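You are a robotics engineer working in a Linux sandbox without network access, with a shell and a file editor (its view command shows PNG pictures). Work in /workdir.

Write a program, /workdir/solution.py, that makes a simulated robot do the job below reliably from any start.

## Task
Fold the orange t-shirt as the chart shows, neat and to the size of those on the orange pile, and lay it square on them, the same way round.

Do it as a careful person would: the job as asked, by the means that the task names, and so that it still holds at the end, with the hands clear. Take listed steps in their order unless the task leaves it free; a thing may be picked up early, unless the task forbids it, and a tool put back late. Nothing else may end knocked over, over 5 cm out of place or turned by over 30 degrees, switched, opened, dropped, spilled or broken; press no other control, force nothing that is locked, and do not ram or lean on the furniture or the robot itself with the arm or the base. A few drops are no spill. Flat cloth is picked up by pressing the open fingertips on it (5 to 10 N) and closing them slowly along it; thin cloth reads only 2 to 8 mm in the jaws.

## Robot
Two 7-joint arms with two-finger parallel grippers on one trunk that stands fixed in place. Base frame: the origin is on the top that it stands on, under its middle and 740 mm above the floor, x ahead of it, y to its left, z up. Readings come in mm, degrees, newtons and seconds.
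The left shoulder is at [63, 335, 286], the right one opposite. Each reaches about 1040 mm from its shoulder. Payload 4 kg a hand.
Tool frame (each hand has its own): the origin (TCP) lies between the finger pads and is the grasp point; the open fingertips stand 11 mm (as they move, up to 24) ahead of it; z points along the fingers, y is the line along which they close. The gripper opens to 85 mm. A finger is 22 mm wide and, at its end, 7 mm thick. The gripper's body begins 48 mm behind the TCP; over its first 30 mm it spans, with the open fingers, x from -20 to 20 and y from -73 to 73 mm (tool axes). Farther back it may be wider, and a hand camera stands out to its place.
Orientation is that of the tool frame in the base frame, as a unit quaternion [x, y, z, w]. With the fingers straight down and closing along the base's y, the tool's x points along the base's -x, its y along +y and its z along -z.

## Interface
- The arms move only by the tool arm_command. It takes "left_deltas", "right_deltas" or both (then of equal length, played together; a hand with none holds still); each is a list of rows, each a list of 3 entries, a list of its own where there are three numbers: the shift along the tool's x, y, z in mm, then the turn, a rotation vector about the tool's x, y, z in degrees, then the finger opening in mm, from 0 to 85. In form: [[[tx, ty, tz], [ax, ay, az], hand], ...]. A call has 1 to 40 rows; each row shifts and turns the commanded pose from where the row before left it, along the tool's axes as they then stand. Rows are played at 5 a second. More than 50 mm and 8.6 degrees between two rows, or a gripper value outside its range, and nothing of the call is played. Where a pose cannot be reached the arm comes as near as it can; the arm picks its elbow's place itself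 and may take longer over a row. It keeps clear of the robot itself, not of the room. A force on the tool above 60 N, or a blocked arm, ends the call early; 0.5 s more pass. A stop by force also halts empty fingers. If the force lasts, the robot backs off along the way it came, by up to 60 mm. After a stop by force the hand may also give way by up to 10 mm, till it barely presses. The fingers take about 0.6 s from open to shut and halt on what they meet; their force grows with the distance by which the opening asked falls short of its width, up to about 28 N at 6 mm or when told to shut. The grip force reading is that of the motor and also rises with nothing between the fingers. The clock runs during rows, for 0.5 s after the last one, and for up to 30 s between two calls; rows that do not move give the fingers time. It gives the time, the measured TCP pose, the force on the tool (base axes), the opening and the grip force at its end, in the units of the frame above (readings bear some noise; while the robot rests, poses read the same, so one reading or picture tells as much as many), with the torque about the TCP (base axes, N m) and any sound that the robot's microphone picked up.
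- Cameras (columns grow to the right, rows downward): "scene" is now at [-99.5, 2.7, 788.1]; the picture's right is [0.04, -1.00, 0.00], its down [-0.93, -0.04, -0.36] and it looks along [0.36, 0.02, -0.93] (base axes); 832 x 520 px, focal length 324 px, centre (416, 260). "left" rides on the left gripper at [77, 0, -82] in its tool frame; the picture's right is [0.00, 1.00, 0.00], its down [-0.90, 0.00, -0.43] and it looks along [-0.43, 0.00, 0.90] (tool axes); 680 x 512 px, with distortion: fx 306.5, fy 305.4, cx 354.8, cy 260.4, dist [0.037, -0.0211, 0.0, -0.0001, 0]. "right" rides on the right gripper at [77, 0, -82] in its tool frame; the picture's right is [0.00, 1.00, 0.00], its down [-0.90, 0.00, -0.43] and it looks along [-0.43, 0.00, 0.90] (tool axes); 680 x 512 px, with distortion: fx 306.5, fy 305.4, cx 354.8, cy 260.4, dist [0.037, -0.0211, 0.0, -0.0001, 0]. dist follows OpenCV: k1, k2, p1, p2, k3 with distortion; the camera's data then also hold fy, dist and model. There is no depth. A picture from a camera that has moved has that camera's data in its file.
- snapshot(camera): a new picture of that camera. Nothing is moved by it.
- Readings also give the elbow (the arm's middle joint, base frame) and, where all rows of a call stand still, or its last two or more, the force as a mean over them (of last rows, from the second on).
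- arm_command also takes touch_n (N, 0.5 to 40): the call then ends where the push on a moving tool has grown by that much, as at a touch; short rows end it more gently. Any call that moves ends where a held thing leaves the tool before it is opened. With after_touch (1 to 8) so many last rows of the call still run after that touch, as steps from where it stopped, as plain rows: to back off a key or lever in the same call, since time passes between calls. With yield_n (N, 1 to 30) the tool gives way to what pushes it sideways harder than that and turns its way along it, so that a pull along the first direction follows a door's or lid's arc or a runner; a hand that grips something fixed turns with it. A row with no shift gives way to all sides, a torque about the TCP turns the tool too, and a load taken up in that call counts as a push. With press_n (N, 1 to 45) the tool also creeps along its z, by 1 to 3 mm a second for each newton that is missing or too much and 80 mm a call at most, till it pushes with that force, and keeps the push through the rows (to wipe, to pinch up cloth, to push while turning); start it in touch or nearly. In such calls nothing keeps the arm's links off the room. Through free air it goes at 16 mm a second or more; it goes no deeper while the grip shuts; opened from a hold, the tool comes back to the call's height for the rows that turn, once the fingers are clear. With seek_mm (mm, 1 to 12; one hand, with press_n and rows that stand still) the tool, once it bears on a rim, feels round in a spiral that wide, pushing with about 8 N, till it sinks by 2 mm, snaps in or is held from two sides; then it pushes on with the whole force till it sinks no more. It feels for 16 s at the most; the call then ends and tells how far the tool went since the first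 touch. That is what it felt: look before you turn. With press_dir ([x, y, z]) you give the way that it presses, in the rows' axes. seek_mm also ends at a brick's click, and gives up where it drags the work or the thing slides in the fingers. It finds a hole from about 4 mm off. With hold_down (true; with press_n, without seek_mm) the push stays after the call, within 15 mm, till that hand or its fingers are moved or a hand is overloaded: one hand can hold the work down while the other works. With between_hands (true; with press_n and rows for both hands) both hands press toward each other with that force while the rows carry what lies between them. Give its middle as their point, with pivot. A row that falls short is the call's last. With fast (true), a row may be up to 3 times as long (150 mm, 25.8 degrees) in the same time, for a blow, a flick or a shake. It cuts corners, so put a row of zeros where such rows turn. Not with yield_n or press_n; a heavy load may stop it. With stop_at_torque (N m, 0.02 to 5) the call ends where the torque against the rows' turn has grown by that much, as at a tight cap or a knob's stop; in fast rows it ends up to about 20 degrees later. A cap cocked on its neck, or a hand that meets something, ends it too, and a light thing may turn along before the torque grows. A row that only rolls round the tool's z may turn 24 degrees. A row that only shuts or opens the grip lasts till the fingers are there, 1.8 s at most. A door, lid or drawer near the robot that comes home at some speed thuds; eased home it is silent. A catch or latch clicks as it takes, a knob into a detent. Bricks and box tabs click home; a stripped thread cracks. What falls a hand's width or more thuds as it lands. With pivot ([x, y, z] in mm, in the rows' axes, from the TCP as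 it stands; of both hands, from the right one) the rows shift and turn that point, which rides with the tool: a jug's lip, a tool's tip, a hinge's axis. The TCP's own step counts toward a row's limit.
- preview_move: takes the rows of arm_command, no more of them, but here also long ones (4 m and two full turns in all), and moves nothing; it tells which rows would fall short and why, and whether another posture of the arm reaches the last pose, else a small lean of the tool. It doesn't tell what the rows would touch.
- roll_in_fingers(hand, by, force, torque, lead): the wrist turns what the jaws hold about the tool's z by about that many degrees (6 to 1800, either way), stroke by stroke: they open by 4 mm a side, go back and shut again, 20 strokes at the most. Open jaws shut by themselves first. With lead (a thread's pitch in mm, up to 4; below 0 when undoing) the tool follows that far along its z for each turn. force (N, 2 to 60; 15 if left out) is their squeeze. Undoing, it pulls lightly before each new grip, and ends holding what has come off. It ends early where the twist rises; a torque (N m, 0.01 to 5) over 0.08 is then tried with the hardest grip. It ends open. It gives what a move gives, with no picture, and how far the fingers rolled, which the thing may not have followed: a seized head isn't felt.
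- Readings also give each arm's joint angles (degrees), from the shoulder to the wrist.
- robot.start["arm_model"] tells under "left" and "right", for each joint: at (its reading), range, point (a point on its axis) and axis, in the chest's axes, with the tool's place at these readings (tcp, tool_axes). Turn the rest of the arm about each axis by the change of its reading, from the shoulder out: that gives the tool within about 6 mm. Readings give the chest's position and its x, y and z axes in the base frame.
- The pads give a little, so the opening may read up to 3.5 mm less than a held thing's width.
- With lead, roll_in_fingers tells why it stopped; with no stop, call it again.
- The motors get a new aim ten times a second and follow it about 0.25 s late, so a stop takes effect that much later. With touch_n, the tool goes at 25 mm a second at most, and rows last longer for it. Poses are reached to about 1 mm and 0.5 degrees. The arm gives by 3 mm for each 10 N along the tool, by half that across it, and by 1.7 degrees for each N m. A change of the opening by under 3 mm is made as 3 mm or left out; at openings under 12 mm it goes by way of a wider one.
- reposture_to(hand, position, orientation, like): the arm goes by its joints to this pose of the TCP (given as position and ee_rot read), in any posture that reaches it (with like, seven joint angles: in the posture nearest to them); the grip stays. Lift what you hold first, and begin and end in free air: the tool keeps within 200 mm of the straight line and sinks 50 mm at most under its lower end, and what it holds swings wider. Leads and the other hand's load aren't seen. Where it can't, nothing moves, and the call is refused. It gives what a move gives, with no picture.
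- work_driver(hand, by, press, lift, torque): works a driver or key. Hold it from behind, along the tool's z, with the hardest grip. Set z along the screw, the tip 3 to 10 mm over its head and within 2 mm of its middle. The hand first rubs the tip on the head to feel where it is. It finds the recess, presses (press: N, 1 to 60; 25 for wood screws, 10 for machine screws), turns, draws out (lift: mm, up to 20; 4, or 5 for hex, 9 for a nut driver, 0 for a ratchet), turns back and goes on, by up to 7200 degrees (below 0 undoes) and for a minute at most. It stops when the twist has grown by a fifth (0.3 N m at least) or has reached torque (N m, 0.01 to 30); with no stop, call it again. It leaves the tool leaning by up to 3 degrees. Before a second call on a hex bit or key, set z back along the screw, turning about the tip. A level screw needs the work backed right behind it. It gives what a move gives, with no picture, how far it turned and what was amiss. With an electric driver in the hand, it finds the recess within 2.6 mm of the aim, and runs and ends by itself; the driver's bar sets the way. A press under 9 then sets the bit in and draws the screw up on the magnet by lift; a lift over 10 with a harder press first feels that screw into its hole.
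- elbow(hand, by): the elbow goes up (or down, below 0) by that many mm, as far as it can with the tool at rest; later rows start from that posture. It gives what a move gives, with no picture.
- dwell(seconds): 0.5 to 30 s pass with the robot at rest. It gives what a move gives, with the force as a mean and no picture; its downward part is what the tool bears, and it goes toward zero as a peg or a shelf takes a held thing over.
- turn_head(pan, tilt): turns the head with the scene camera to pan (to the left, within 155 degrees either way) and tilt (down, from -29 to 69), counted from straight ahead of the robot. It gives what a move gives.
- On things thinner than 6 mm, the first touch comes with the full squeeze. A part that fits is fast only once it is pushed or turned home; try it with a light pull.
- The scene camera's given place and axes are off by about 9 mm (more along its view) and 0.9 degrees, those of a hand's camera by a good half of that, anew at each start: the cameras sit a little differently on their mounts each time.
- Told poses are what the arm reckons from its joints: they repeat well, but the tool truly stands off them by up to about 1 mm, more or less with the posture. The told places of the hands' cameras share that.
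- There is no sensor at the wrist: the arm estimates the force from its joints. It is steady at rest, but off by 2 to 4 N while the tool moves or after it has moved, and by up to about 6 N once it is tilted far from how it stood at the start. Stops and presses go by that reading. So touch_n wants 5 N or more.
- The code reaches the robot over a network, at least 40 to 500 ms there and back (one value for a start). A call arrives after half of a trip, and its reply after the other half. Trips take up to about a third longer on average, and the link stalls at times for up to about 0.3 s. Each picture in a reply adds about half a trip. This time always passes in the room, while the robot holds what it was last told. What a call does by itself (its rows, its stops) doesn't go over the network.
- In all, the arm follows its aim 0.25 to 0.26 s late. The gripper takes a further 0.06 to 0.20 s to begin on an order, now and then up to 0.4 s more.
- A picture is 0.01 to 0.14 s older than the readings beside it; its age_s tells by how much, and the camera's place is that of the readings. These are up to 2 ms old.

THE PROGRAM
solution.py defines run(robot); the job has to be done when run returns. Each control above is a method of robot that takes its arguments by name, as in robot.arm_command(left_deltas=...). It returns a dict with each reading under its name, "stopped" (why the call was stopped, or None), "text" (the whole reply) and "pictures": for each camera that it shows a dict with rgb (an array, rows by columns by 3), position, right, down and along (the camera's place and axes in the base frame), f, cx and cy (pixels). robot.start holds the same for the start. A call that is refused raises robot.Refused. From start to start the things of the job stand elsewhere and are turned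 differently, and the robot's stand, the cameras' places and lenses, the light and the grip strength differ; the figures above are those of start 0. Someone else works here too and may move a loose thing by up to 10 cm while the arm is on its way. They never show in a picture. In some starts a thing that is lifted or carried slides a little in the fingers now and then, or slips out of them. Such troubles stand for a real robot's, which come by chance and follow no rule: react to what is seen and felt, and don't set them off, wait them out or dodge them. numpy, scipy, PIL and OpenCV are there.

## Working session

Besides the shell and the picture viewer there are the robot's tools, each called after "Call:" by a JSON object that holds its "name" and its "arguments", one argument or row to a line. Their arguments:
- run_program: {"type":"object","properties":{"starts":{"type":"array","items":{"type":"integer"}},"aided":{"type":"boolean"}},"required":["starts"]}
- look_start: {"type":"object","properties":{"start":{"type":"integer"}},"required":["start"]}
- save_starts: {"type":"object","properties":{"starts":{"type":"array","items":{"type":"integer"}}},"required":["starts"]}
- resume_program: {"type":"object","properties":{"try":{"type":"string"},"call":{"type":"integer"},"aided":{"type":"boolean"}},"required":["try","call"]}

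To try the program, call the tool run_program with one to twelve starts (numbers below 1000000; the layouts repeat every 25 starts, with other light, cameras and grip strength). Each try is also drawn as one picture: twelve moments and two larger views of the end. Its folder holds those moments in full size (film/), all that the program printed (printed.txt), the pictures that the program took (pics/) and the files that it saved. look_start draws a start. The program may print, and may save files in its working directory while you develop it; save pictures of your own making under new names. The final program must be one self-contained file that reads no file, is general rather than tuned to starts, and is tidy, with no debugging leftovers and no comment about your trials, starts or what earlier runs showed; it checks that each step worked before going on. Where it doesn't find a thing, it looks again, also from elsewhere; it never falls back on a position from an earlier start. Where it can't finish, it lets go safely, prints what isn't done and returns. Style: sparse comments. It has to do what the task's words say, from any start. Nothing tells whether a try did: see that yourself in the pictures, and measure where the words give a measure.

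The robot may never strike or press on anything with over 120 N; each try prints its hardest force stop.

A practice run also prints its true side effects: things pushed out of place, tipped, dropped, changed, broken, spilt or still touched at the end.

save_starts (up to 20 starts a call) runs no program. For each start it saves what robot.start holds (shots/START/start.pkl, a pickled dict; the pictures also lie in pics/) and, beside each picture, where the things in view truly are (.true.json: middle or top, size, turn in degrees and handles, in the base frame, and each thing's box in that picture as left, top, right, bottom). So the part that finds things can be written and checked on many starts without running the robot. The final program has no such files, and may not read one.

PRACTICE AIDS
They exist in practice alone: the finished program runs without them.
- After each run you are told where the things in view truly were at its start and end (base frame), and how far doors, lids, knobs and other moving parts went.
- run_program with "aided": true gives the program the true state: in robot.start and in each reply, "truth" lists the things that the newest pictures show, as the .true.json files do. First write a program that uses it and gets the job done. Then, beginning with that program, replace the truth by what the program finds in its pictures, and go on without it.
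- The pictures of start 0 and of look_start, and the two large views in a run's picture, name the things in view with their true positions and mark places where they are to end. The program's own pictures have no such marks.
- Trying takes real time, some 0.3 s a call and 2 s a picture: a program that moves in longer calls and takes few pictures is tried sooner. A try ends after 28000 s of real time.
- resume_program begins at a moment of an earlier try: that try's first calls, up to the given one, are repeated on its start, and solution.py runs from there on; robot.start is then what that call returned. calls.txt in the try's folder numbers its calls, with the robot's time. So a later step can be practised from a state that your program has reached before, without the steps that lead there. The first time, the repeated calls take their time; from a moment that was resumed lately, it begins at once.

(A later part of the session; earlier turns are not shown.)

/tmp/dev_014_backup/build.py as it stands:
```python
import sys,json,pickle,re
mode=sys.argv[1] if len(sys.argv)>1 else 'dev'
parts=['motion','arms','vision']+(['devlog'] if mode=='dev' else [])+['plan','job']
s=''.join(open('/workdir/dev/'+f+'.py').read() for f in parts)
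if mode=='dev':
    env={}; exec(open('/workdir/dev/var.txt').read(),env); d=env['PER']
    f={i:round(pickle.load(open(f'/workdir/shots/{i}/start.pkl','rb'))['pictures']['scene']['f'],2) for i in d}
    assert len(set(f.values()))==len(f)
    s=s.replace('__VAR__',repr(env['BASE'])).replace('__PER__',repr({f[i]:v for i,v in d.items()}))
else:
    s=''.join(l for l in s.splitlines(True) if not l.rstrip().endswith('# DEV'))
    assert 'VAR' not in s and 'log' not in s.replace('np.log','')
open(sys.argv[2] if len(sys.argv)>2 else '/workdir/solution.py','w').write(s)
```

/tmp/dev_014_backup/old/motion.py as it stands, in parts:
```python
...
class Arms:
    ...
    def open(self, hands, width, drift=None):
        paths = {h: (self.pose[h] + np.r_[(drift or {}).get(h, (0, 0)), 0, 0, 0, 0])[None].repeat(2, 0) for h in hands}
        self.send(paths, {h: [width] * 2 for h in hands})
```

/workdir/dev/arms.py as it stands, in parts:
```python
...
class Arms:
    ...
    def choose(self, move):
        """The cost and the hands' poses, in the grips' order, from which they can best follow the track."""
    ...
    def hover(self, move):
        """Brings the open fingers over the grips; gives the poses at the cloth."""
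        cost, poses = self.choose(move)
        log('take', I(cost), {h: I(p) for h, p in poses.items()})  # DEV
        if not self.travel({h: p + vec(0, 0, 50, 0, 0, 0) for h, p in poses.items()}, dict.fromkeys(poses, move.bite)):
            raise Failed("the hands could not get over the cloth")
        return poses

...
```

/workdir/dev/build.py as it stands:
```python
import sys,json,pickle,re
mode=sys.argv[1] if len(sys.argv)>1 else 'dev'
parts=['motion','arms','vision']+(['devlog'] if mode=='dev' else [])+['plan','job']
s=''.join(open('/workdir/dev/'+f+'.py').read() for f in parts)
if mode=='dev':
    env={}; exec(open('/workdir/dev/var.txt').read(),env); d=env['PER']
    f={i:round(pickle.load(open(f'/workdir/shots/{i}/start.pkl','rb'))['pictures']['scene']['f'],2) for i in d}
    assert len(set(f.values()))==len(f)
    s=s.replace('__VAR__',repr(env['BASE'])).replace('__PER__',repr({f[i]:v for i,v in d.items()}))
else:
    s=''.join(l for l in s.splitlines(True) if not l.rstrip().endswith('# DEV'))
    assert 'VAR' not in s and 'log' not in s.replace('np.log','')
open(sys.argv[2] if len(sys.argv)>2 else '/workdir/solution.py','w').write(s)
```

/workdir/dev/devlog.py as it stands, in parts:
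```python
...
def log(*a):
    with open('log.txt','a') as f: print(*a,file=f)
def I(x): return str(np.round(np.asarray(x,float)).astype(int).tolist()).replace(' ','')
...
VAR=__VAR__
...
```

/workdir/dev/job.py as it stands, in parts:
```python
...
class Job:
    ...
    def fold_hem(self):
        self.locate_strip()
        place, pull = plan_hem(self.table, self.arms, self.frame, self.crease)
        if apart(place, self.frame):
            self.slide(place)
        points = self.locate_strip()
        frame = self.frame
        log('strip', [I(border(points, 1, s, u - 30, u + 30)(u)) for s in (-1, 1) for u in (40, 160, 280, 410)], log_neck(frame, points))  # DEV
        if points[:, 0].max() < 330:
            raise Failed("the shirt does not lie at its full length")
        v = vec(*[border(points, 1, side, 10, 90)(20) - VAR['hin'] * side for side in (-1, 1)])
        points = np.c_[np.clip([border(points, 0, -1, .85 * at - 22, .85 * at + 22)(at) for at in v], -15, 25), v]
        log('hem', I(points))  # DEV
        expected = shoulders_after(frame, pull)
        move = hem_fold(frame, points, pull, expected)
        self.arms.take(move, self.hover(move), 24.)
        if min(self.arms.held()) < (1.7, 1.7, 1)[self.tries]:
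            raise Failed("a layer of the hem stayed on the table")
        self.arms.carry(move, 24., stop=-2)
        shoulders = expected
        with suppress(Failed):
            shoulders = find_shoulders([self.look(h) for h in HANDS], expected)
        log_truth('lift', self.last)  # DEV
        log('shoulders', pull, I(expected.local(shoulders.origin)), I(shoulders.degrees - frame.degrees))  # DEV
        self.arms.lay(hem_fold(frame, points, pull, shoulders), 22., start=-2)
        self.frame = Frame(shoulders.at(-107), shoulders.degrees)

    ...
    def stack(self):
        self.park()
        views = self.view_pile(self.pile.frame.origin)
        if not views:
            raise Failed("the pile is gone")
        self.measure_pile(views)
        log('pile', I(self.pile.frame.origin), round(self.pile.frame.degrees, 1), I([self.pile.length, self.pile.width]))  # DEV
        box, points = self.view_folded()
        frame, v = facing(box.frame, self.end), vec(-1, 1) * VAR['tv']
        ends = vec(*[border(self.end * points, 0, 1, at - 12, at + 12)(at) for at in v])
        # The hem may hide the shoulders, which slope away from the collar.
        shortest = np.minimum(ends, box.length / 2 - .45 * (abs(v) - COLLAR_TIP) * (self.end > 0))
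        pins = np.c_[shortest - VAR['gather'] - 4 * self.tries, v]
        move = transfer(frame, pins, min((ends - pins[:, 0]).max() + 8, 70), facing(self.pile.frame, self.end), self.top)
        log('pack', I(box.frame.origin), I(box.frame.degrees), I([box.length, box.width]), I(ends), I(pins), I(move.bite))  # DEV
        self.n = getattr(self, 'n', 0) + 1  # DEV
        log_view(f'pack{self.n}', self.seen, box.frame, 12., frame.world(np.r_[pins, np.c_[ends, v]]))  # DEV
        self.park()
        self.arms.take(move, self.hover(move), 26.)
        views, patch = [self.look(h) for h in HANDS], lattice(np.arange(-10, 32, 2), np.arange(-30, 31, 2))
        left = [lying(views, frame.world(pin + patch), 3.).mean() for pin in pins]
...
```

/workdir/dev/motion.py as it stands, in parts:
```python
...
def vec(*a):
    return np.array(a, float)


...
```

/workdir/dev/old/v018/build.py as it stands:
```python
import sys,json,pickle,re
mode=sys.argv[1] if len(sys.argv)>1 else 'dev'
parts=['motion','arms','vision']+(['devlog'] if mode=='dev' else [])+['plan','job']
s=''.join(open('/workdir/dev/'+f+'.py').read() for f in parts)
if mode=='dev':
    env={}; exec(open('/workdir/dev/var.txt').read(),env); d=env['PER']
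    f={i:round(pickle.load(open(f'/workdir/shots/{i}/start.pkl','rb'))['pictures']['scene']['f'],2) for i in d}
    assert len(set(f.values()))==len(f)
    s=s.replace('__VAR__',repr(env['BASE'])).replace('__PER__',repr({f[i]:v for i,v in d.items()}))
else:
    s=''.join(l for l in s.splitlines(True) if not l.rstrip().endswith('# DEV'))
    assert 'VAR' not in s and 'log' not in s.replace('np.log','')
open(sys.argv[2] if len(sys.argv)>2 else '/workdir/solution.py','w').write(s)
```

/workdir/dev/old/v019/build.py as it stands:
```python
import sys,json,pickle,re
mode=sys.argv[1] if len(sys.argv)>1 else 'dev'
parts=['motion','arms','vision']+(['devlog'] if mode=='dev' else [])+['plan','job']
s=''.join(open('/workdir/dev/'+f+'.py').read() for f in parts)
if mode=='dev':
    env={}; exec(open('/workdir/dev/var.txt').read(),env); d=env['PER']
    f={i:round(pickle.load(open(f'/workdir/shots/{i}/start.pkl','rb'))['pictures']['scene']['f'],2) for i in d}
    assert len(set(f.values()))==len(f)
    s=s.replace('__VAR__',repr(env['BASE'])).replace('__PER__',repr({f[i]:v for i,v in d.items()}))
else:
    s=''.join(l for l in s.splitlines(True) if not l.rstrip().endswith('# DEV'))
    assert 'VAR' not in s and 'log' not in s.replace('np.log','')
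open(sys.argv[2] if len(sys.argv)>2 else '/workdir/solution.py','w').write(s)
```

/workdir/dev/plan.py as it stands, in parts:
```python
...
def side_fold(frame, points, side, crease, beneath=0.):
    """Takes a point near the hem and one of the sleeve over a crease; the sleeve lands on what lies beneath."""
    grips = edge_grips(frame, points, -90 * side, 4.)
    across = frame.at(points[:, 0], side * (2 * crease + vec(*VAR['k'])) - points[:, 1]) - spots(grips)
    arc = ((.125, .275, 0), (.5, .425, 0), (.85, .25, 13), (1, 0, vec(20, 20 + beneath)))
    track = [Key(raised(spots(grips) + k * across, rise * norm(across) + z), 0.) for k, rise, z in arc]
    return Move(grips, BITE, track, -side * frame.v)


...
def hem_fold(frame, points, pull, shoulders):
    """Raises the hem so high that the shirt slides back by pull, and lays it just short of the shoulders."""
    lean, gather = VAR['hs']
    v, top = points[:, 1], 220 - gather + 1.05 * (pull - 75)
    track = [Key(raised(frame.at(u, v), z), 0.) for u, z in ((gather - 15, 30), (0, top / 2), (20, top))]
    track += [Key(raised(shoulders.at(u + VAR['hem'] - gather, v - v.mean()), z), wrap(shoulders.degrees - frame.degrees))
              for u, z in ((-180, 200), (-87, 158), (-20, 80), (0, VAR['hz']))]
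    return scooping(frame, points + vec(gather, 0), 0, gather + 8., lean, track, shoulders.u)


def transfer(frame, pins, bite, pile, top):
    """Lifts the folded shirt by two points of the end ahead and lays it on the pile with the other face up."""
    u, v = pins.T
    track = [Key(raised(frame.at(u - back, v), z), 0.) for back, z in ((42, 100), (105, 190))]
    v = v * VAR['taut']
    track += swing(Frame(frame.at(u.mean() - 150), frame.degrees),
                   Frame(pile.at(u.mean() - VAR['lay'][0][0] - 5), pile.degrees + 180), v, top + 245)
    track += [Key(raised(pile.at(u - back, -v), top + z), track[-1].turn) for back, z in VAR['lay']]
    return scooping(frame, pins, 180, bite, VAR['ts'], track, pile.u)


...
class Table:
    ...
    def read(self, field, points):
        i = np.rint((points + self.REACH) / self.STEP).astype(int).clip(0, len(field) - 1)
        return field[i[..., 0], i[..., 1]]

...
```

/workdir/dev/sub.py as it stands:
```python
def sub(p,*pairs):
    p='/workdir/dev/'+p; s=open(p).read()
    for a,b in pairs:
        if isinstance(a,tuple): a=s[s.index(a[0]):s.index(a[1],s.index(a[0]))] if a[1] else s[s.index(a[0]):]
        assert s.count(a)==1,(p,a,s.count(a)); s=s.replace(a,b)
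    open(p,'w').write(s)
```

```bash
cd /workdir && cat dev/motion.py dev/vision.py
```

```text
"""Folds the loose orange t-shirt as the chart shows and lays it on the orange pile."""
from collections import namedtuple
from contextlib import suppress
from itertools import product

import cv2
import numpy as np
from scipy import ndimage
from scipy.optimize import least_squares
from scipy.sparse.csgraph import dijkstra
from scipy.spatial.transform import Rotation
from scipy.stats import siegelslopes


class Failed(Exception):
    """A step did not work."""


# ---------------------------------------------------------------- geometry (mm, degrees)

def vec(*a):
    return np.array(a, float)


def norm(v):
    return np.linalg.norm(v, axis=-1)


def unit(v):
    return np.asarray(v, float) / np.maximum(norm(v), 1e-9)[..., None]


def way(degrees):
    return np.stack([np.cos(np.radians(degrees)), np.sin(np.radians(degrees))], -1)


def angle(v):
    return np.degrees(np.arctan2(v[..., 1], v[..., 0]))


def wrap(degrees):
    return (degrees + 180) % 360 - 180


def left_of(v):
    return vec(-v[1], v[0])


def raised(points, z):
    points = np.asarray(points, float)[..., :2]
    return np.concatenate([points, np.broadcast_to(z, points.shape[:-1])[..., None]], -1)


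def lattice(first, second):
    return np.stack(np.meshgrid(first, second, indexing="ij"), -1).astype(float)


class Frame:
    """On the table: u runs toward a shirt's collar, v to the left of that."""

    def __init__(self, origin, degrees):
        self.origin, self.degrees = np.array(origin[:2], float), float(degrees)
        self.u = way(self.degrees)
        self.v = left_of(self.u)

    def at(self, u, v=0.):
        return self.origin + np.multiply.outer(u, self.u) + np.multiply.outer(v, self.v)

    def world(self, points):
        return self.at(*np.moveaxis(np.asarray(points, float), -1, 0))

    def local(self, points):
        d = np.asarray(points)[..., :2] - self.origin
        return np.stack([d @ self.u, d @ self.v], -1)


# ---------------------------------------------------------------- arm model
# A hand pose is [x, y, z of the fingertips, yaw, lean x, lean y]. At zero lean the fingers point
# down; they close across the yaw's direction, and the camera stands out on the opposite side.

HANDS = ("left", "right")
SHOULDER = {"left": vec(60, 330, 286), "right": vec(60, -330, 286)}
UPPER_ARM, FOREARM, WRIST_TO_TIP, TCP_TO_TIP = 421., 314., 333., 23.
# Spheres (x, y, z from the fingertips, radius) in tool axes; the last one is the wrist.
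HAND_BALLS = np.array([
    [0, 0, -22, 24], [0, 30, -68, 30], [0, -30, -68, 30], [0, 0, -108, 45], [77, 0, -113, 32],
    [0, 0, -165, 45], [52, 24, -198, 33], [52, -24, -198, 33], [0, 0, -255, 46], [0, 0, -333, 54]], float)
ARM_RADII, ELBOW = np.r_[HAND_BALLS[:, 3], 46, 46, 50, 62, 62, 62, 64], 13
# Capsules (end, end, radius): the arms' columns and shoulders, then the camera post.
TRUNK = [((60, y, low), (60, y, 290), r) for y in (330, -330) for low, r in ((0, 55), (270, 64))]
TRUNK += [((0, 0, 0), (0, 0, 25), 50), ((0, 0, 85), (45, 0, 85), 27),
          ((0, 0, 100), (-140, 0, 740), 24), ((-120, 0, 780), (-120, 0, 800), 80)]
LEANS = lattice(*[np.arange(-80, 81, 10)] * 2).reshape(-1, 2)
LEANS = LEANS[norm(LEANS) < 84]


def tool_axes(pose):
    flat = pose.reshape(-1, 6)
    lean = Rotation.from_rotvec(np.radians(np.c_[flat[:, 5], -flat[:, 4], 0 * flat[:, 4]]))
    c, s = way(flat[:, 3]).T
    upright = np.stack([-c, -s, 0 * c, -s, c, 0 * c, 0 * c, 0 * c, 0 * c - 1], -1).reshape(-1, 3, 3)
    return (lean.as_matrix() @ upright).reshape(pose.shape[:-1] + (3, 3))


def wrist_of(pose):
    return pose[..., :3] - WRIST_TO_TIP * tool_axes(pose)[..., 2]


def heading(hand, point):
    inward = -30 if hand == "left" else 30
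    return wrap(angle(point[..., :2] - SHOULDER[hand][:2]) - inward) + inward


def arm_shape(hand, pose):
    """Spheres along the arm with its elbow up, and by how much it oversteps its joint ranges."""
    axes = tool_axes(pose)
    balls = pose[..., None, :3] + HAND_BALLS[:, :3] @ np.swapaxes(axes, -1, -2)
    wrist, shoulder = balls[..., -1, :], SHOULDER[hand]
    reach = wrist - shoulder
    span, ahead = norm(reach), unit(reach)
    up = unit(vec(0, 0, 1) - ahead * ahead[..., 2:])
    held = span.clip(150, 734)[..., None]
    along = (held ** 2 + UPPER_ARM ** 2 - FOREARM ** 2) / (2 * held)
    elbow = shoulder + along * ahead + np.sqrt((UPPER_ARM ** 2 - along ** 2).clip(0)) * up
    forearm = unit(wrist - elbow)
    bend = np.degrees(np.arccos((forearm * axes[..., 2]).sum(-1).clip(-1, 1)))
    hinge = np.cross(forearm, axes[..., 2]) + .3 * np.cross(up, ahead)
    roll = pose[..., 3] - heading(hand, wrist) - 180
    roll += wrap(angle((hinge[..., None] * axes[..., [1, 0]]).sum(-2) * vec(-1, 1)) - roll)
    # An arm that reaches past the other one's column has to pass in front of it.
    tip_past, wrist_past = (-np.sign(shoulder[1]) * p[..., 1] - 330 for p in (pose, wrist))
    share = (tip_past / (tip_past - wrist_past).clip(1)).clip(0, 1)
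    behind = (150 - pose[..., 0] - share * (wrist[..., 0] - pose[..., 0])) * (tip_past / 40).clip(0, 1)
    over = np.stack([3 * (254 - span), span - 712, 3 * (bend - 106), 1.5 * (abs(roll) - 155),
                     130 - norm(reach[..., :2]), behind], -1)
    links = [wrist + (elbow - wrist) * k for k in (.25, .5, .75, 1)]
    links += [elbow + (shoulder - elbow) * k for k in (.22, .44, .66)]
    return np.concatenate([balls, np.stack(links, -2)], -2), over


def capsule_gap(balls, radii, capsules):
    a, b = (np.array([c[i] for c in capsules], float) for i in (0, 1))
    d = balls[..., None, :] - a
    k = ((d * (b - a)).sum(-1) / ((b - a) ** 2).sum(-1)).clip(0, 1)
    gap = norm(d - k[..., None] * (b - a)) - radii[:, None] - [c[2] for c in capsules]
    return gap.reshape(balls.shape[:-2] + (-1,))


def arm_strain(hand, pose, obstacles, spare=0.):
    balls, over = arm_shape(hand, pose)
    n = len(HAND_BALLS) + 2
    near = 14 + spare - np.concatenate([capsule_gap(balls[..., :n, :], ARM_RADII[:n], TRUNK + obstacles),
                                        capsule_gap(balls[..., n:, :], ARM_RADII[n:] + 14, TRUNK[-2:])], -1)
    low = 8 + ARM_RADII[3:n] - balls[..., 3:n, 2]
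    return balls, np.concatenate([over + spare * vec(2, 1, 1, 2, 0, 0), near, low], -1).clip(0)


def pair_strain(a, b, spare=0.):
    square = (a * a).sum(-1)[..., None] + (b * b).sum(-1)[..., None, :] - 2 * a @ np.swapaxes(b, -1, -2)
    gap = np.sqrt(square.clip(0)) - ARM_RADII[:, None] - ARM_RADII
    return (20 + spare - gap).clip(0).reshape(gap.shape[:-2] + (-1,))


def strain(poses, obstacles, spare=0.):
    a, left = arm_strain("left", poses[..., :6], obstacles, spare)
    b, right = arm_strain("right", poses[..., 6:], obstacles, spare)
    return np.concatenate([left, right, pair_strain(a, b, spare)], -1)


# ---------------------------------------------------------------- vision

# The flat shirt, in a frame at the middle of its hem; side is always the sign of v on the side meant.
LENGTH, SHOULDER_LINE, HALF_WIDTH, COLLAR_TIP, SLEEVE = 480., 468., 176., 54., vec(365, 262)
OUTLINE = vec((0, HALF_WIDTH), (287, HALF_WIDTH), (287, 215), SLEEVE, (415, 205), (LENGTH, COLLAR_TIP))
OUTLINE = np.r_[OUTLINE, OUTLINE[::-1] * vec(1, -1)]


class View:
    """A picture with its camera; error is the mount's shift (mm) and turn (degrees) in camera axes."""

    def __init__(self, picture, error=np.zeros(6)):
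        self.picture, self.rgb = picture, np.ascontiguousarray(picture["rgb"])
        axes = np.array([picture["right"], picture["down"], picture["along"]], float).T
        self.place = np.array(picture["position"], float) + axes @ error[:3]
        self.axes = axes @ Rotation.from_rotvec(error[3:], degrees=True).as_matrix()
        self.focal = vec(picture["f"], picture.get("fy", picture["f"]))
        self.centre = vec(picture["cx"], picture["cy"])
        self.dist = np.array(picture.get("dist", np.zeros(5)), float)

    def pixels(self, points):
        d = (np.asarray(points, float) - self.place) @ self.axes
        p = d[..., :2] / d[..., 2:].clip(1)
        r2 = (p * p).sum(-1, keepdims=True)
        k1, k2, p1, p2, k3 = self.dist
        q = p * (1 + r2 * (k1 + r2 * (k2 + r2 * k3)) + 2 * (p @ vec(p2, p1))[..., None]) + r2 * vec(p2, p1)
        return np.where(r2 < 3, q * self.focal + self.centre, -1e3)

    def ground(self, pixels, z):
        p = ((np.asarray(pixels, float) - self.centre) / self.focal).reshape(-1, 1, 2)
        p = cv2.undistortPoints(p, np.eye(3), self.dist).reshape(-1, 2)
        rays = np.c_[p, np.ones(len(p))] @ self.axes.T
        hits = self.place + rays * ((z - self.place[2]) / rays[:, 2:].clip(None, -1e-3))
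        return hits[:, :2].reshape(np.shape(pixels))

    def sample(self, image, grid, z):
        """The image at a grid of points on the level z; zero outside the picture."""
        p = self.pixels(raised(grid, z)).astype(np.float32)
        return cv2.remap(image, p[..., 0], p[..., 1], cv2.INTER_LINEAR)

    def orange(self):
        """Above 0.5 on orange cloth."""
        r, g, b = np.moveaxis(cv2.GaussianBlur(self.rgb.astype(np.float32), (0, 0), .7), -1, 0)
        return ((r - g) / (r + g + 12) / .44).clip(0, 1) * (b < .62 * r + 8)

    def cloth(self, grid, z):
        """1 on orange cloth, -1 on anything light, 0 where black fingers or the picture's rim hide it."""
        red = self.rgb[..., 0].astype(np.float32)
        light = self.sample(cv2.erode(red, np.ones((7, 7))), grid, z) > .6 * np.percentile(red, 80)
        return np.where(self.sample(self.orange(), grid, z) > .5, 1., -1. * light)

    def coloured(self):
        """Above 0.5 on anything of a strong colour."""
        rgb = cv2.GaussianBlur(self.rgb.astype(np.float32), (0, 0), 1.)
        return np.ptp(rgb, axis=-1) / (rgb.max(-1) + 30) * 1.15

    def blanked(self, points):
        """Paints over what lies within these points' hull."""
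        self.rgb = cv2.fillConvexPoly(self.rgb.copy(), np.int32(hull(self.pixels(points))), (90, 90, 90))
        return self

    def outlines(self, z, least, measure=orange):
        """The orange patches' outlines on the level z, largest first."""
        fine = cv2.resize(measure(self), None, fx=2, fy=2, interpolation=cv2.INTER_LINEAR) > .5
        contours = cv2.findContours(fine.astype(np.uint8), cv2.RETR_EXTERNAL, cv2.CHAIN_APPROX_NONE)[0]
        shapes = [self.ground((c[:, 0] - .5) / 2, z) for c in contours if len(c) > 40]
        return [evenly(s) for s in sorted(shapes, key=area, reverse=True) if least < area(s) < 3e5]


def area(outline):
    return cv2.contourArea(outline.astype(np.float32))


def hull(outline):
    return cv2.convexHull(outline.astype(np.float32))[:, 0].astype(float)


def depth_in(outline, points):
    """How far inside the outline each point lies; below zero outside."""
    contour = outline.astype(np.float32)
    depths = [cv2.pointPolygonTest(contour, (float(x), float(y)), True) for x, y in points.reshape(-1, 2)]
    return np.reshape(depths, points.shape[:-1])


def along(polygon, step):
    loop = np.vstack([polygon, polygon[:1]])
    run = np.r_[0, np.cumsum(norm(np.diff(loop, axis=0)))]
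    return np.stack([np.interp(np.arange(0, run[-1], step), run, column) for column in loop.T], -1)


def evenly(outline):
    """Smoothed, anticlockwise, with a point every 2 mm."""
    loop = along(ndimage.gaussian_filter1d(outline, 1.5, axis=0, mode="wrap"), 2.)
    return loop if cv2.contourArea(loop.astype(np.float32), True) > 0 else loop[::-1]


def fit_line(points):
    """A point on the line and its direction, heedless of strays."""
    dx, dy, x, y = cv2.fitLine(points.astype(np.float32), cv2.DIST_WELSCH, 3, .01, .01).ravel()
    return vec(x, y), vec(dx, dy)


def crossing(a, b):
    return a[0] + a[1] * (left_of(b[1]) @ (b[0] - a[0])) / (left_of(b[1]) @ a[1])


def corners(loop, reach=30):
    """Sharp corners with straight sides: (point, inward direction, place along the outline)."""
    before, after = np.roll(loop, reach, 0) - loop, np.roll(loop, -reach, 0) - loop
    opening = (angle(before) - angle(after)) % 360
    found = []
    for i in np.flatnonzero((opening == ndimage.minimum_filter1d(opening, 41, mode="wrap")) & (opening < 122)):
        sides = [loop[(i + s * np.arange(5, reach + 6)) % len(loop)] for s in (-1, 1)]
        lines = [fit_line(s) for s in sides]
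        bow = max(abs((s - p) @ left_of(d)).max() for s, (p, d) in zip(sides, lines))
        point = crossing(*lines)
        if bow < 4 and norm(point - loop[i]) < 12:
            found.append((point, unit(unit(before[i]) + unit(after[i])), 2. * i))
    return found


# The hem's corners as the wearer's right and left one, and the directions from them into the cloth.
Hem = namedtuple("Hem", "corners inward outline")


def find_hem(view):
    found = []
    for loop in view.outlines(3., 40000.):
        for a, b in product(corners(loop), repeat=2):
            span, run = norm(a[0] - b[0]), (b[2] - a[2]) % (2. * len(loop))
            if 280 < span < 390 and run < 1.2 * span:
                found.append((abs(span - 335) + abs(run - 350), Hem(vec(b[0], a[0]), vec(b[1], a[1]), loop)))
    return min(found, key=lambda f: f[0])[1] if found else None


def find_neck(loop, expected):
    """The frame at the middle between the collar's tips; of all notches, the one most like the expected."""
    bulges = np.sort(cv2.convexHull(loop.astype(np.float32), returnPoints=False).ravel())
    found = []
    for i, j in zip(bulges, np.roll(bulges, -1)):
        arc = loop[np.arange(i, i + (j - i) % len(loop) + 1) % len(loop)]
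        neck = Frame((arc[0] + arc[-1]) / 2, angle(arc[-1] - arc[0]) - 90)
        shift, turn = norm(neck.origin - expected.origin), abs(wrap(neck.degrees - expected.degrees))
        if 70 < norm(arc[-1] - arc[0]) < 135 and 7 < -neck.local(arc)[:, 0].min() < 45 and shift < 190 and turn < 45:
            found.append((shift + 3 * turn, neck))
    if found:
        return min(found, key=lambda f: f[0])[1]
    # With one tip bent over, the other one still stands out.
    u, v = max(expected.local(loop), key=lambda point: point[0] - .1 * abs(point[1]))
    if abs(u) > 70 or abs(abs(v) - COLLAR_TIP) > 40:
        raise Failed("the shirt's collar is not to be seen")
    return Frame(expected.at(u, v - np.sign(v) * COLLAR_TIP), expected.degrees)


def border(points, axis, sign, low, high):
    """The outermost coordinate `axis` of an outline, as a line in the other one from low to high."""
    bands = [points[abs(points[:, 1 - axis] - at) < 2.5] for at in np.arange(low, high, 4.)]
    rim = [band[(sign * band[:, axis]).argmax()][[1 - axis, axis]] for band in bands if len(band)]
    if len(rim) < 4:
        raise Failed("an edge of the shirt is not where it should be")
    x, y = np.transpose(rim)
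    return np.poly1d(tuple(siegelslopes(y, x)))


def front_edge(view, on_table):
    """The longest straight border, light inside, that has all the given points inside."""
    grid = on_table.mean(0) + lattice(*[np.arange(-700, 701, 4)] * 2)
    grey = view.sample(view.rgb.astype(np.float32).mean(-1), grid, 0.)
    plain = ndimage.minimum_filter((grey > 0) & (view.sample(view.orange(), grid, 0.) < .4), 9)
    fall = -np.stack(np.gradient(ndimage.gaussian_filter(np.log(grey + 4), 1.2)), -1)
    steep = norm(fall)
    ridge = plain & (steep > .02) & (steep > .8 * ndimage.maximum_filter(steep, 3))
    points, directions = grid[ridge], angle(fall[ridge])
    best = np.zeros(len(points), bool)
    for degrees in np.arange(0, 360, .7):
        offsets = points @ way(degrees)
        fits = (abs(wrap(directions - degrees)) < 15) & (offsets > (on_table @ way(degrees)).max())
        if fits.sum() > best.sum():
            counts = np.convolve(np.bincount((offsets[fits] // 4 + 400).astype(int)), [1, 1, 1])
            fits &= abs(offsets - (counts.argmax() - 400.5) * 4) < 6
            best = max(best, fits, key=np.sum)
    if best.sum() < 120:
        return None
    point, direction = fit_line(points[best])
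    inward = left_of(direction) * np.sign(left_of(direction) @ (on_table.mean(0) - point))
    return Frame(point, angle(inward))


def find_spread(loop, expected, side):
    """The spread shirt's frame, from its neck, its hem and, unless side is 0, the flank on that side."""
    neck = find_neck(loop, Frame(expected.at(LENGTH), expected.degrees))
    degrees = expected.degrees if abs(wrap(neck.degrees - expected.degrees)) < 15 else neck.degrees
    frame = Frame(neck.origin - LENGTH * way(degrees), degrees)
    for _ in range(3):
        points = frame.local(loop)
        middle = side and border(points, 1, side, 40, 240)(20) - side * HALF_WIDTH
        origin = frame.at(border(points, 0, -1, -70, 70)(0), middle)
        frame = Frame(origin, angle(neck.origin - origin))
    return frame


def find_strip(loop, expected, sides, crease):
    """The shirt's frame, from its hem and the creases on those sides."""
    middle = sum(border(expected.local(loop), 1, side, 20, 430) - side * crease for side in sides) / len(sides)
    frame = Frame(expected.at(0., middle(0)), expected.degrees + np.degrees(np.arctan(middle[1])))
    return Frame(frame.at(border(frame.local(loop), 0, -1, -70, 70)(0)), frame.degrees)


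def lying(views, grid, z):
    """Where one view shows cloth and none the bare table."""
    votes = np.array([view.cloth(grid, z) for view in views])
    log_votes(votes)  # DEV
    return (votes.max(0) > 0) & (votes.min(0) >= 0)


def find_shoulders(views, expected):
    """The frame in the middle of the shoulders' line."""
    grid = lattice(np.arange(-130, 90), np.arange(-170, 171))
    mask = ndimage.binary_opening(lying(views, expected.world(grid), 5.), iterations=2)
    contours = cv2.findContours(mask.astype(np.uint8), cv2.RETR_EXTERNAL, cv2.CHAIN_APPROX_NONE)[0]
    if not contours:
        raise Failed("the shoulders are not to be seen")
    points = max(contours, key=cv2.contourArea)[:, 0, ::-1] + grid[0, 0]
    front = points[:, 0].max()
    middle = np.mean([border(points, 1, side, front - 85, front - 35)(front - 45) for side in (-1, 1)])
    ends = vec(*[border(points, 0, 1, middle + v - 12, middle + v + 12)(middle + v) for v in (-76, 76)]) - 2
    slant = np.degrees(np.arctan((ends[1] - ends[0]) / 152))
    return Frame(expected.at(ends.mean(), middle), expected.degrees - np.clip(slant, -6, 6))


# A folded shirt: its frame stands in the middle, mark is the middle of its round print.
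Folded = namedtuple("Folded", "frame length width mark")


def box_corners(box, margin=0.):
    return box.frame.world((vec(box.length, box.width) / 2 + margin) * vec((1, 1), (1, -1), (-1, -1), (-1, 1)))


def fit_box(loop, degrees):
    rim = along(hull(loop), 2.)
    box = Frame(rim.mean(0), degrees)
    for _ in range(2):
        ends = [border(box.local(rim), 0, sign, -70, 70) for sign in (-1, 1)]
        flanks = [border(box.local(rim), 1, sign, -80, 80) for sign in (-1, 1)]
        slant = np.degrees(np.arctan((sum(flanks)[1] - sum(ends)[1]) / 4))
        box = Frame(box.at(sum(ends)(0) / 2, sum(flanks)(0) / 2), box.degrees + slant)
    return Folded(box, (ends[1] - ends[0])(0), (flanks[1] - flanks[0])(0), None)


def find_print(view, rim, z):
    """The middle of the round print inside a convex outline."""
    grid = lattice(*[np.arange(low, high, 1.5) for low, high in zip(rim.min(0), rim.max(0))])
    inside = cv2.fillConvexPoly(np.zeros(grid.shape[:2], np.uint8), np.int32((rim - grid[0, 0]) / 1.5)[:, ::-1], 1)
    room = 1.5 * ndimage.distance_transform_edt(inside & (view.sample(view.orange(), grid, z) < .5))
    return grid[room > .7 * room.max()].mean(0) if 35 < room.max() < 65 else None


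def find_pile(view, z, near):
    """The top shirt's print lies toward its fold end."""
    for loop in sorted(view.outlines(z, 22000.), key=lambda o: norm(o.mean(0) - near)):
        rim = hull(loop)
        middle, sides, degrees = cv2.minAreaRect(rim.astype(np.float32))
        boxy = 160 < min(sides) and max(sides) < 320 and area(rim) > .86 * np.prod(sides)
        mark = find_print(view, rim, z) if boxy else None
        if mark is not None:
            return fit_box(loop, degrees + 90 * round(wrap(angle(middle - mark) - degrees) / 90))._replace(mark=mark)
    return None
```

```bash
cd /workdir && mkdir -p dev/old/v026b && cp dev/{motion,arms,vision,plan,job,devlog}.py dev/var.txt dev/old/v026b/ && cat dev/sub.py && python3 - <<'EOF'
exec(open('/workdir/dev/sub.py').read())
sub('plan.py',
 ("vec(*VAR['k'])","vec(33, 32)"),
 ("lean, gather = VAR['hs']\n    v, top = points[:, 1], 220 - gather + 1.05 * (pull - 75)","gather, short = 30, 16\n    v, top = points[:, 1], 220 - gather + 1.05 * (pull - 75)"),
 ("u + VAR['hem'] - gather","u - short - gather"),
 ("(0, VAR['hz'])","(0, 30)"),
 ("gather + 8., lean, track","gather + 8., 8., track"),
 ("v = v * VAR['taut']","v, descent = 1.04 * v, ((218, 190), (123, 125), (38, 60), (-4, 24))"),
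 ("u.mean() - VAR['lay'][0][0] - 5","u.mean() - descent[0][0] - 5"),
 ("for back, z in VAR['lay']]","for back, z in descent]"),
 ("bite, VAR['ts'], track","bite, 16., track"),
)
sub('job.py',
 ("VAR['hin'] * side","20 * side"),
 ("vec(-1, 1) * VAR['tv']","vec(-84, 84)"),
 ("shortest - VAR['gather'] - 4","shortest - 42 - 4"),
)
sub('arms.py',
 ("cost, poses = self.choose(move)\n        log('take', I(cost),","poses = self.choose(move)[1]\n        log('take', I(self.choose(move)[0]) if 0 else '',"),
)
EOF
grep -n VAR dev/{motion,arms,vision,plan,job,devlog}.py; cat dev/devlog.py | head -90; cat dev/brief.sh
```

```text
def sub(p,*pairs):
    p='/workdir/dev/'+p; s=open(p).read()
    for a,b in pairs:
        if isinstance(a,tuple): a=s[s.index(a[0]):s.index(a[1],s.index(a[0]))] if a[1] else s[s.index(a[0]):]
        assert s.count(a)==1,(p,a,s.count(a)); s=s.replace(a,b)
    open(p,'w').write(s)
dev/job.py:364:    VAR.update(PER.get(round(robot.start['pictures']['scene']['f'], 2), {})); log('VAR', VAR)  # DEV
dev/devlog.py:65:    """Saves the job's state before a step; on a resumed try, skips the steps before VAR['resume']."""
dev/devlog.py:66:    if VAR.get('resume'):
dev/devlog.py:67:        run,want=VAR['resume']
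dev/devlog.py:73:        if name==VAR.get('until'): raise SystemExit
dev/devlog.py:85:VAR=__VAR__


import time as _time
_T0=_time.time()
def log(*a):
    with open('log.txt','a') as f: print(*a,file=f)
def I(x): return str(np.round(np.asarray(x,float)).astype(int).tolist()).replace(' ','')
def log_move(arms,paths):
    l=arms.reply; o=f"t={l['time']:.1f} r={_time.time()-_T0:.0f} {l['stopped'] or ''}"; bad=False
    for h in paths:
        e=arms.pose[h]-paths[h][-1]; bad|=norm(e[:3])>9 or norm(e[3:])>5
        o+=f" | {h[0]} {I(arms.pose[h])} e{norm(e[:3]):.0f}/{norm(e[3:]):.0f} F{I(l[h+'_ft_force'])} w{l[h+'_gripper_width']}"
    log(o)
    odd=[x for x in l['text'].split('\n') if x and not x.startswith(('left_','right_','chest','head','time','left j','right j'))]
    if l['stopped'] or bad or any('reach' in x or 'sound' in x for x in odd): log('   !!',I(l['left_joint angles']),I(l['right_joint angles']),I(arms.both()),odd)
def what(j,n_obst):
    nb=len(HAND_BALLS); nc=len(TRUNK)+n_obst; m=6+(nb+2)*nc+10+nb-1
    if j>=2*m: return f'pair {divmod(j-2*m,len(ARM_RADII))}'
    k=j%m
    return 'LR'[j//m]+' '+(['near','far','bend','roll','axis','behind'][k] if k<6 else f'ball/cap {divmod(k-6,nc)}' if k<6+(nb+2)*nc else 'post' if k<16+(nb+2)*nc else 'low')
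def log_plan(rows,obst):
    s=strain(rows,obst)
    if s.max()>7:
        i,j=map(int,np.unravel_index(s.argmax(),s.shape))
        log(f'   plan strain {s.max():.0f} row {i+1}/{len(rows)} {what(j,len(obst))} at',I(rows[i]))
def truth(reply,name='orange t-shirt'):
    for x in reply.get('truth') or []:
        if x['name']==name: return x
def log_truth(tag,reply):
    x=truth(reply)
    if x: log('##',tag,"t=0",np.int32(x['own_corners']).tolist(),np.int32(x['neck']).tolist(),'top',x['top_z'],'c',np.int32(x['corners']).tolist())
def log_view(tag,view,frame=None,z=4.,marks=()):
    if frame is None: g=lattice(np.arange(600,-120,-1.5),np.arange(400,-440,-1.5)); px=lambda p:((400-p[1])/1.5,(600-p[0])/1.5)
    else: g=frame.world(lattice(np.arange(170,-170,-1.),np.arange(170,-170,-1.))); px=lambda p:(170-frame.local(p)[1],170-frame.local(p)[0])
    im=np.ascontiguousarray(view.sample(view.rgb,g,z)[...,::-1])
    for p in marks: cv2.circle(im,tuple(int(round(x)) for x in px(p)),2,(255,255,0),-1)
    cv2.imwrite(f'o_{tag}.png',im)
def log_survey(job,scene,piles,hems,exact,clutter):
    p=job.pile; log('survey hand',job.hand,np.round(job.errors[job.hand],1).tolist(),np.round([job.errors[h] for h in HANDS if h!=job.hand][0],1).tolist(),'scene',np.round(job.errors['scene'],1).tolist(),'top %.1f'%job.top,'pile',I(p.frame.origin),round(p.frame.degrees,1),I([p.length,p.width]),I(p.frame.local(p.mark)),'edge',I(job.edge.origin@job.edge.u),round(job.edge.degrees,1),'clutter',I(clutter),len(job.arms.obstacles))
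    x=truth(job.robot.start)
    if x: log('   hem err',I(exact-np.array(x['own_corners'])[:2,:2]))
    x=truth(job.robot.start,'folded orange t-shirt')
    if x: T=Frame(x['centre'],x['yaw']+90); log('   pile err',I(T.local(p.frame.origin)),round(wrap(p.frame.degrees-T.degrees),1))
    log_view('start',scene,marks=list(exact)+list(clutter)+list(job.pile_corners(0.)))
    for i,(v,_) in enumerate(piles): log_view(f'pile{i}',View(v.picture,job.errors[job.hand]),p.frame,job.top-8,job.pile_corners(0.))
def peek(job,tag):
    if not truth(job.robot.start): return
    job.look('left')
    if not truth(job.last): job.look('right')
    log_truth(tag,job.last)
def log_hang(job):
    for c in ('scene',job.hand): cv2.imwrite(f'o_hang_{c[0] if c=="scene" else "h"}.png',job.look(c).rgb[...,::-1])
def log_side(job):
    h=job.hand; p=job.pile.frame.origin; yaw=heading(h,p)+180+100; yaw+=wrap(job.pile.frame.degrees-yaw+45)%90-45
    job.arms.travel({**job.parked(),h:np.r_[p-150*way(yaw),130,yaw,0,0]},{h:85.},ROUGHLY) if norm(p-150*way(yaw)-SHOULDER[h][:2])>200 else None
    cv2.imwrite('o_side.png',job.look(h).rgb[...,::-1])
def log_votes(v):
    if v.shape[1]<100: return
    im=np.stack([127+127*v[0],127+127*v[-1],255*((v.max(0)>0)&(v.min(0)>=0))],-1); cv2.imwrite('o_votes.png',np.uint8(im[::-1,::-1]))
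def log_neck(frame,points):
    try: return 'neck '+I(frame.local(find_neck(frame.world(points),Frame(frame.at(LENGTH),frame.degrees)).origin))
    except Failed: return ''
import pickle as _pk
def checkpoint(job,name):
    """Saves the job's state before a step; on a resumed try, skips the steps before VAR['resume']."""
    if VAR.get('resume'):
        run,want=VAR['resume']
        if not hasattr(job,'resumed'):
            job.resumed=False; job.__dict__.update(_thaw(_pk.load(open(f'/workdir/runs/{run}/state_{want}.pkl','rb')))); job.arms.obstacles=job.obst
            job.table=Table(*job.table_args)
        if name==want: job.resumed=True
        if not job.resumed: return True
        if name==VAR.get('until'): raise SystemExit
    job.obst=job.arms.obstacles
    _pk.dump(_freeze({k:v for k,v in job.__dict__.items() if k not in ('robot','arms','last','seen','table','resumed','scene')}),open(f'state_{name}.pkl','wb'))
    log('STEP',name,'at',max(job.arms.reply['time'],getattr(job,'last',{}).get('time',0)))
def _freeze(x):
    if isinstance(x,Frame): return {'@':'Frame','a':[x.origin,x.degrees]}
    if hasattr(x,'_fields'): return {'@':type(x).__name__,'a':[_freeze(y) for y in x]}
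    if isinstance(x,dict): return {k:_freeze(v) for k,v in x.items()}
    return type(x)(_freeze(y) for y in x) if isinstance(x,(list,tuple)) else x
def _thaw(x):
    if isinstance(x,dict): return globals()[x['@']](*map(_thaw,x['a'])) if '@' in x else {k:_thaw(v) for k,v in x.items()}
    return type(x)(_thaw(y) for y in x) if isinstance(x,(list,tuple)) else x
VAR=__VAR__
PER=__PER__
r=$1; shift; for s in "$@"; do echo "== $s"; grep -E 'RETRY|FAILED|^plan|^end|^pack|^folded|^crease|^strip|left behind|^slid|^spread|back out|^shoulders' /workdir/runs/${r}_start$s/log.txt | sed -E 's/^plan [0-9]+ prior [0-9]+ rough [0-9]+//; s/ BEST//; s/ [0-9]+ s / /' | tr -d "'" | cut -c1-110 | tr '\n' ';' ; echo " moved" $(grep '   moved' /workdir/runs/${r}_start$s/log.txt | awk '{print $2}') $(grep '## end' /workdir/runs/${r}_start$s/log.txt | grep -o 'top [0-9.]*'); done
```

```bash
cd /workdir && python3 dev/build.py && python3 dev/build.py final /tmp/final.py && python3 -m pyflakes /tmp/final.py; wc -l /tmp/final.py; cat dev/dry2.sh; timeout 500 bash dev/dry2.sh 0 | tail -20
```

```text
1442 /tmp/final.py
#!/bin/bash
cd /workdir; A=(); B=(); k=0; for s in "$@"; do if ((k++%2)); then B+=($s); else A+=($s); fi; done
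sed 's#/tmp/dry#/tmp/dry2#g' dev/dry.py > /tmp/dry2.py
OMP_NUM_THREADS=1 OPENBLAS_NUM_THREADS=1 python3 dev/dry.py "${A[@]}" > /tmp/a.txt 2>&1 &
OMP_NUM_THREADS=1 OPENBLAS_NUM_THREADS=1 python3 /tmp/dry2.py "${B[@]}" > /tmp/b.txt 2>&1; wait; cat /tmp/a.txt /tmp/b.txt | grep -v -E 'strain ([7-9]|1[01]) ' | cut -c1-150
===== 0 120.3 s sim 236
plan 10 prior 659 rough 696 ['274', '67', '162'] 4 s 1 [245,-159,96] [182,-196,100] stay BEST
plan 142 prior 116 rough 193 ['122', '20'] 26 s [222,-180,90] 120.0  BEST
plan 71 prior 37 rough 127 ['594', '50'] 40 s [182,-117,40] 1  BEST
python3.13: No module named pyflakes
```

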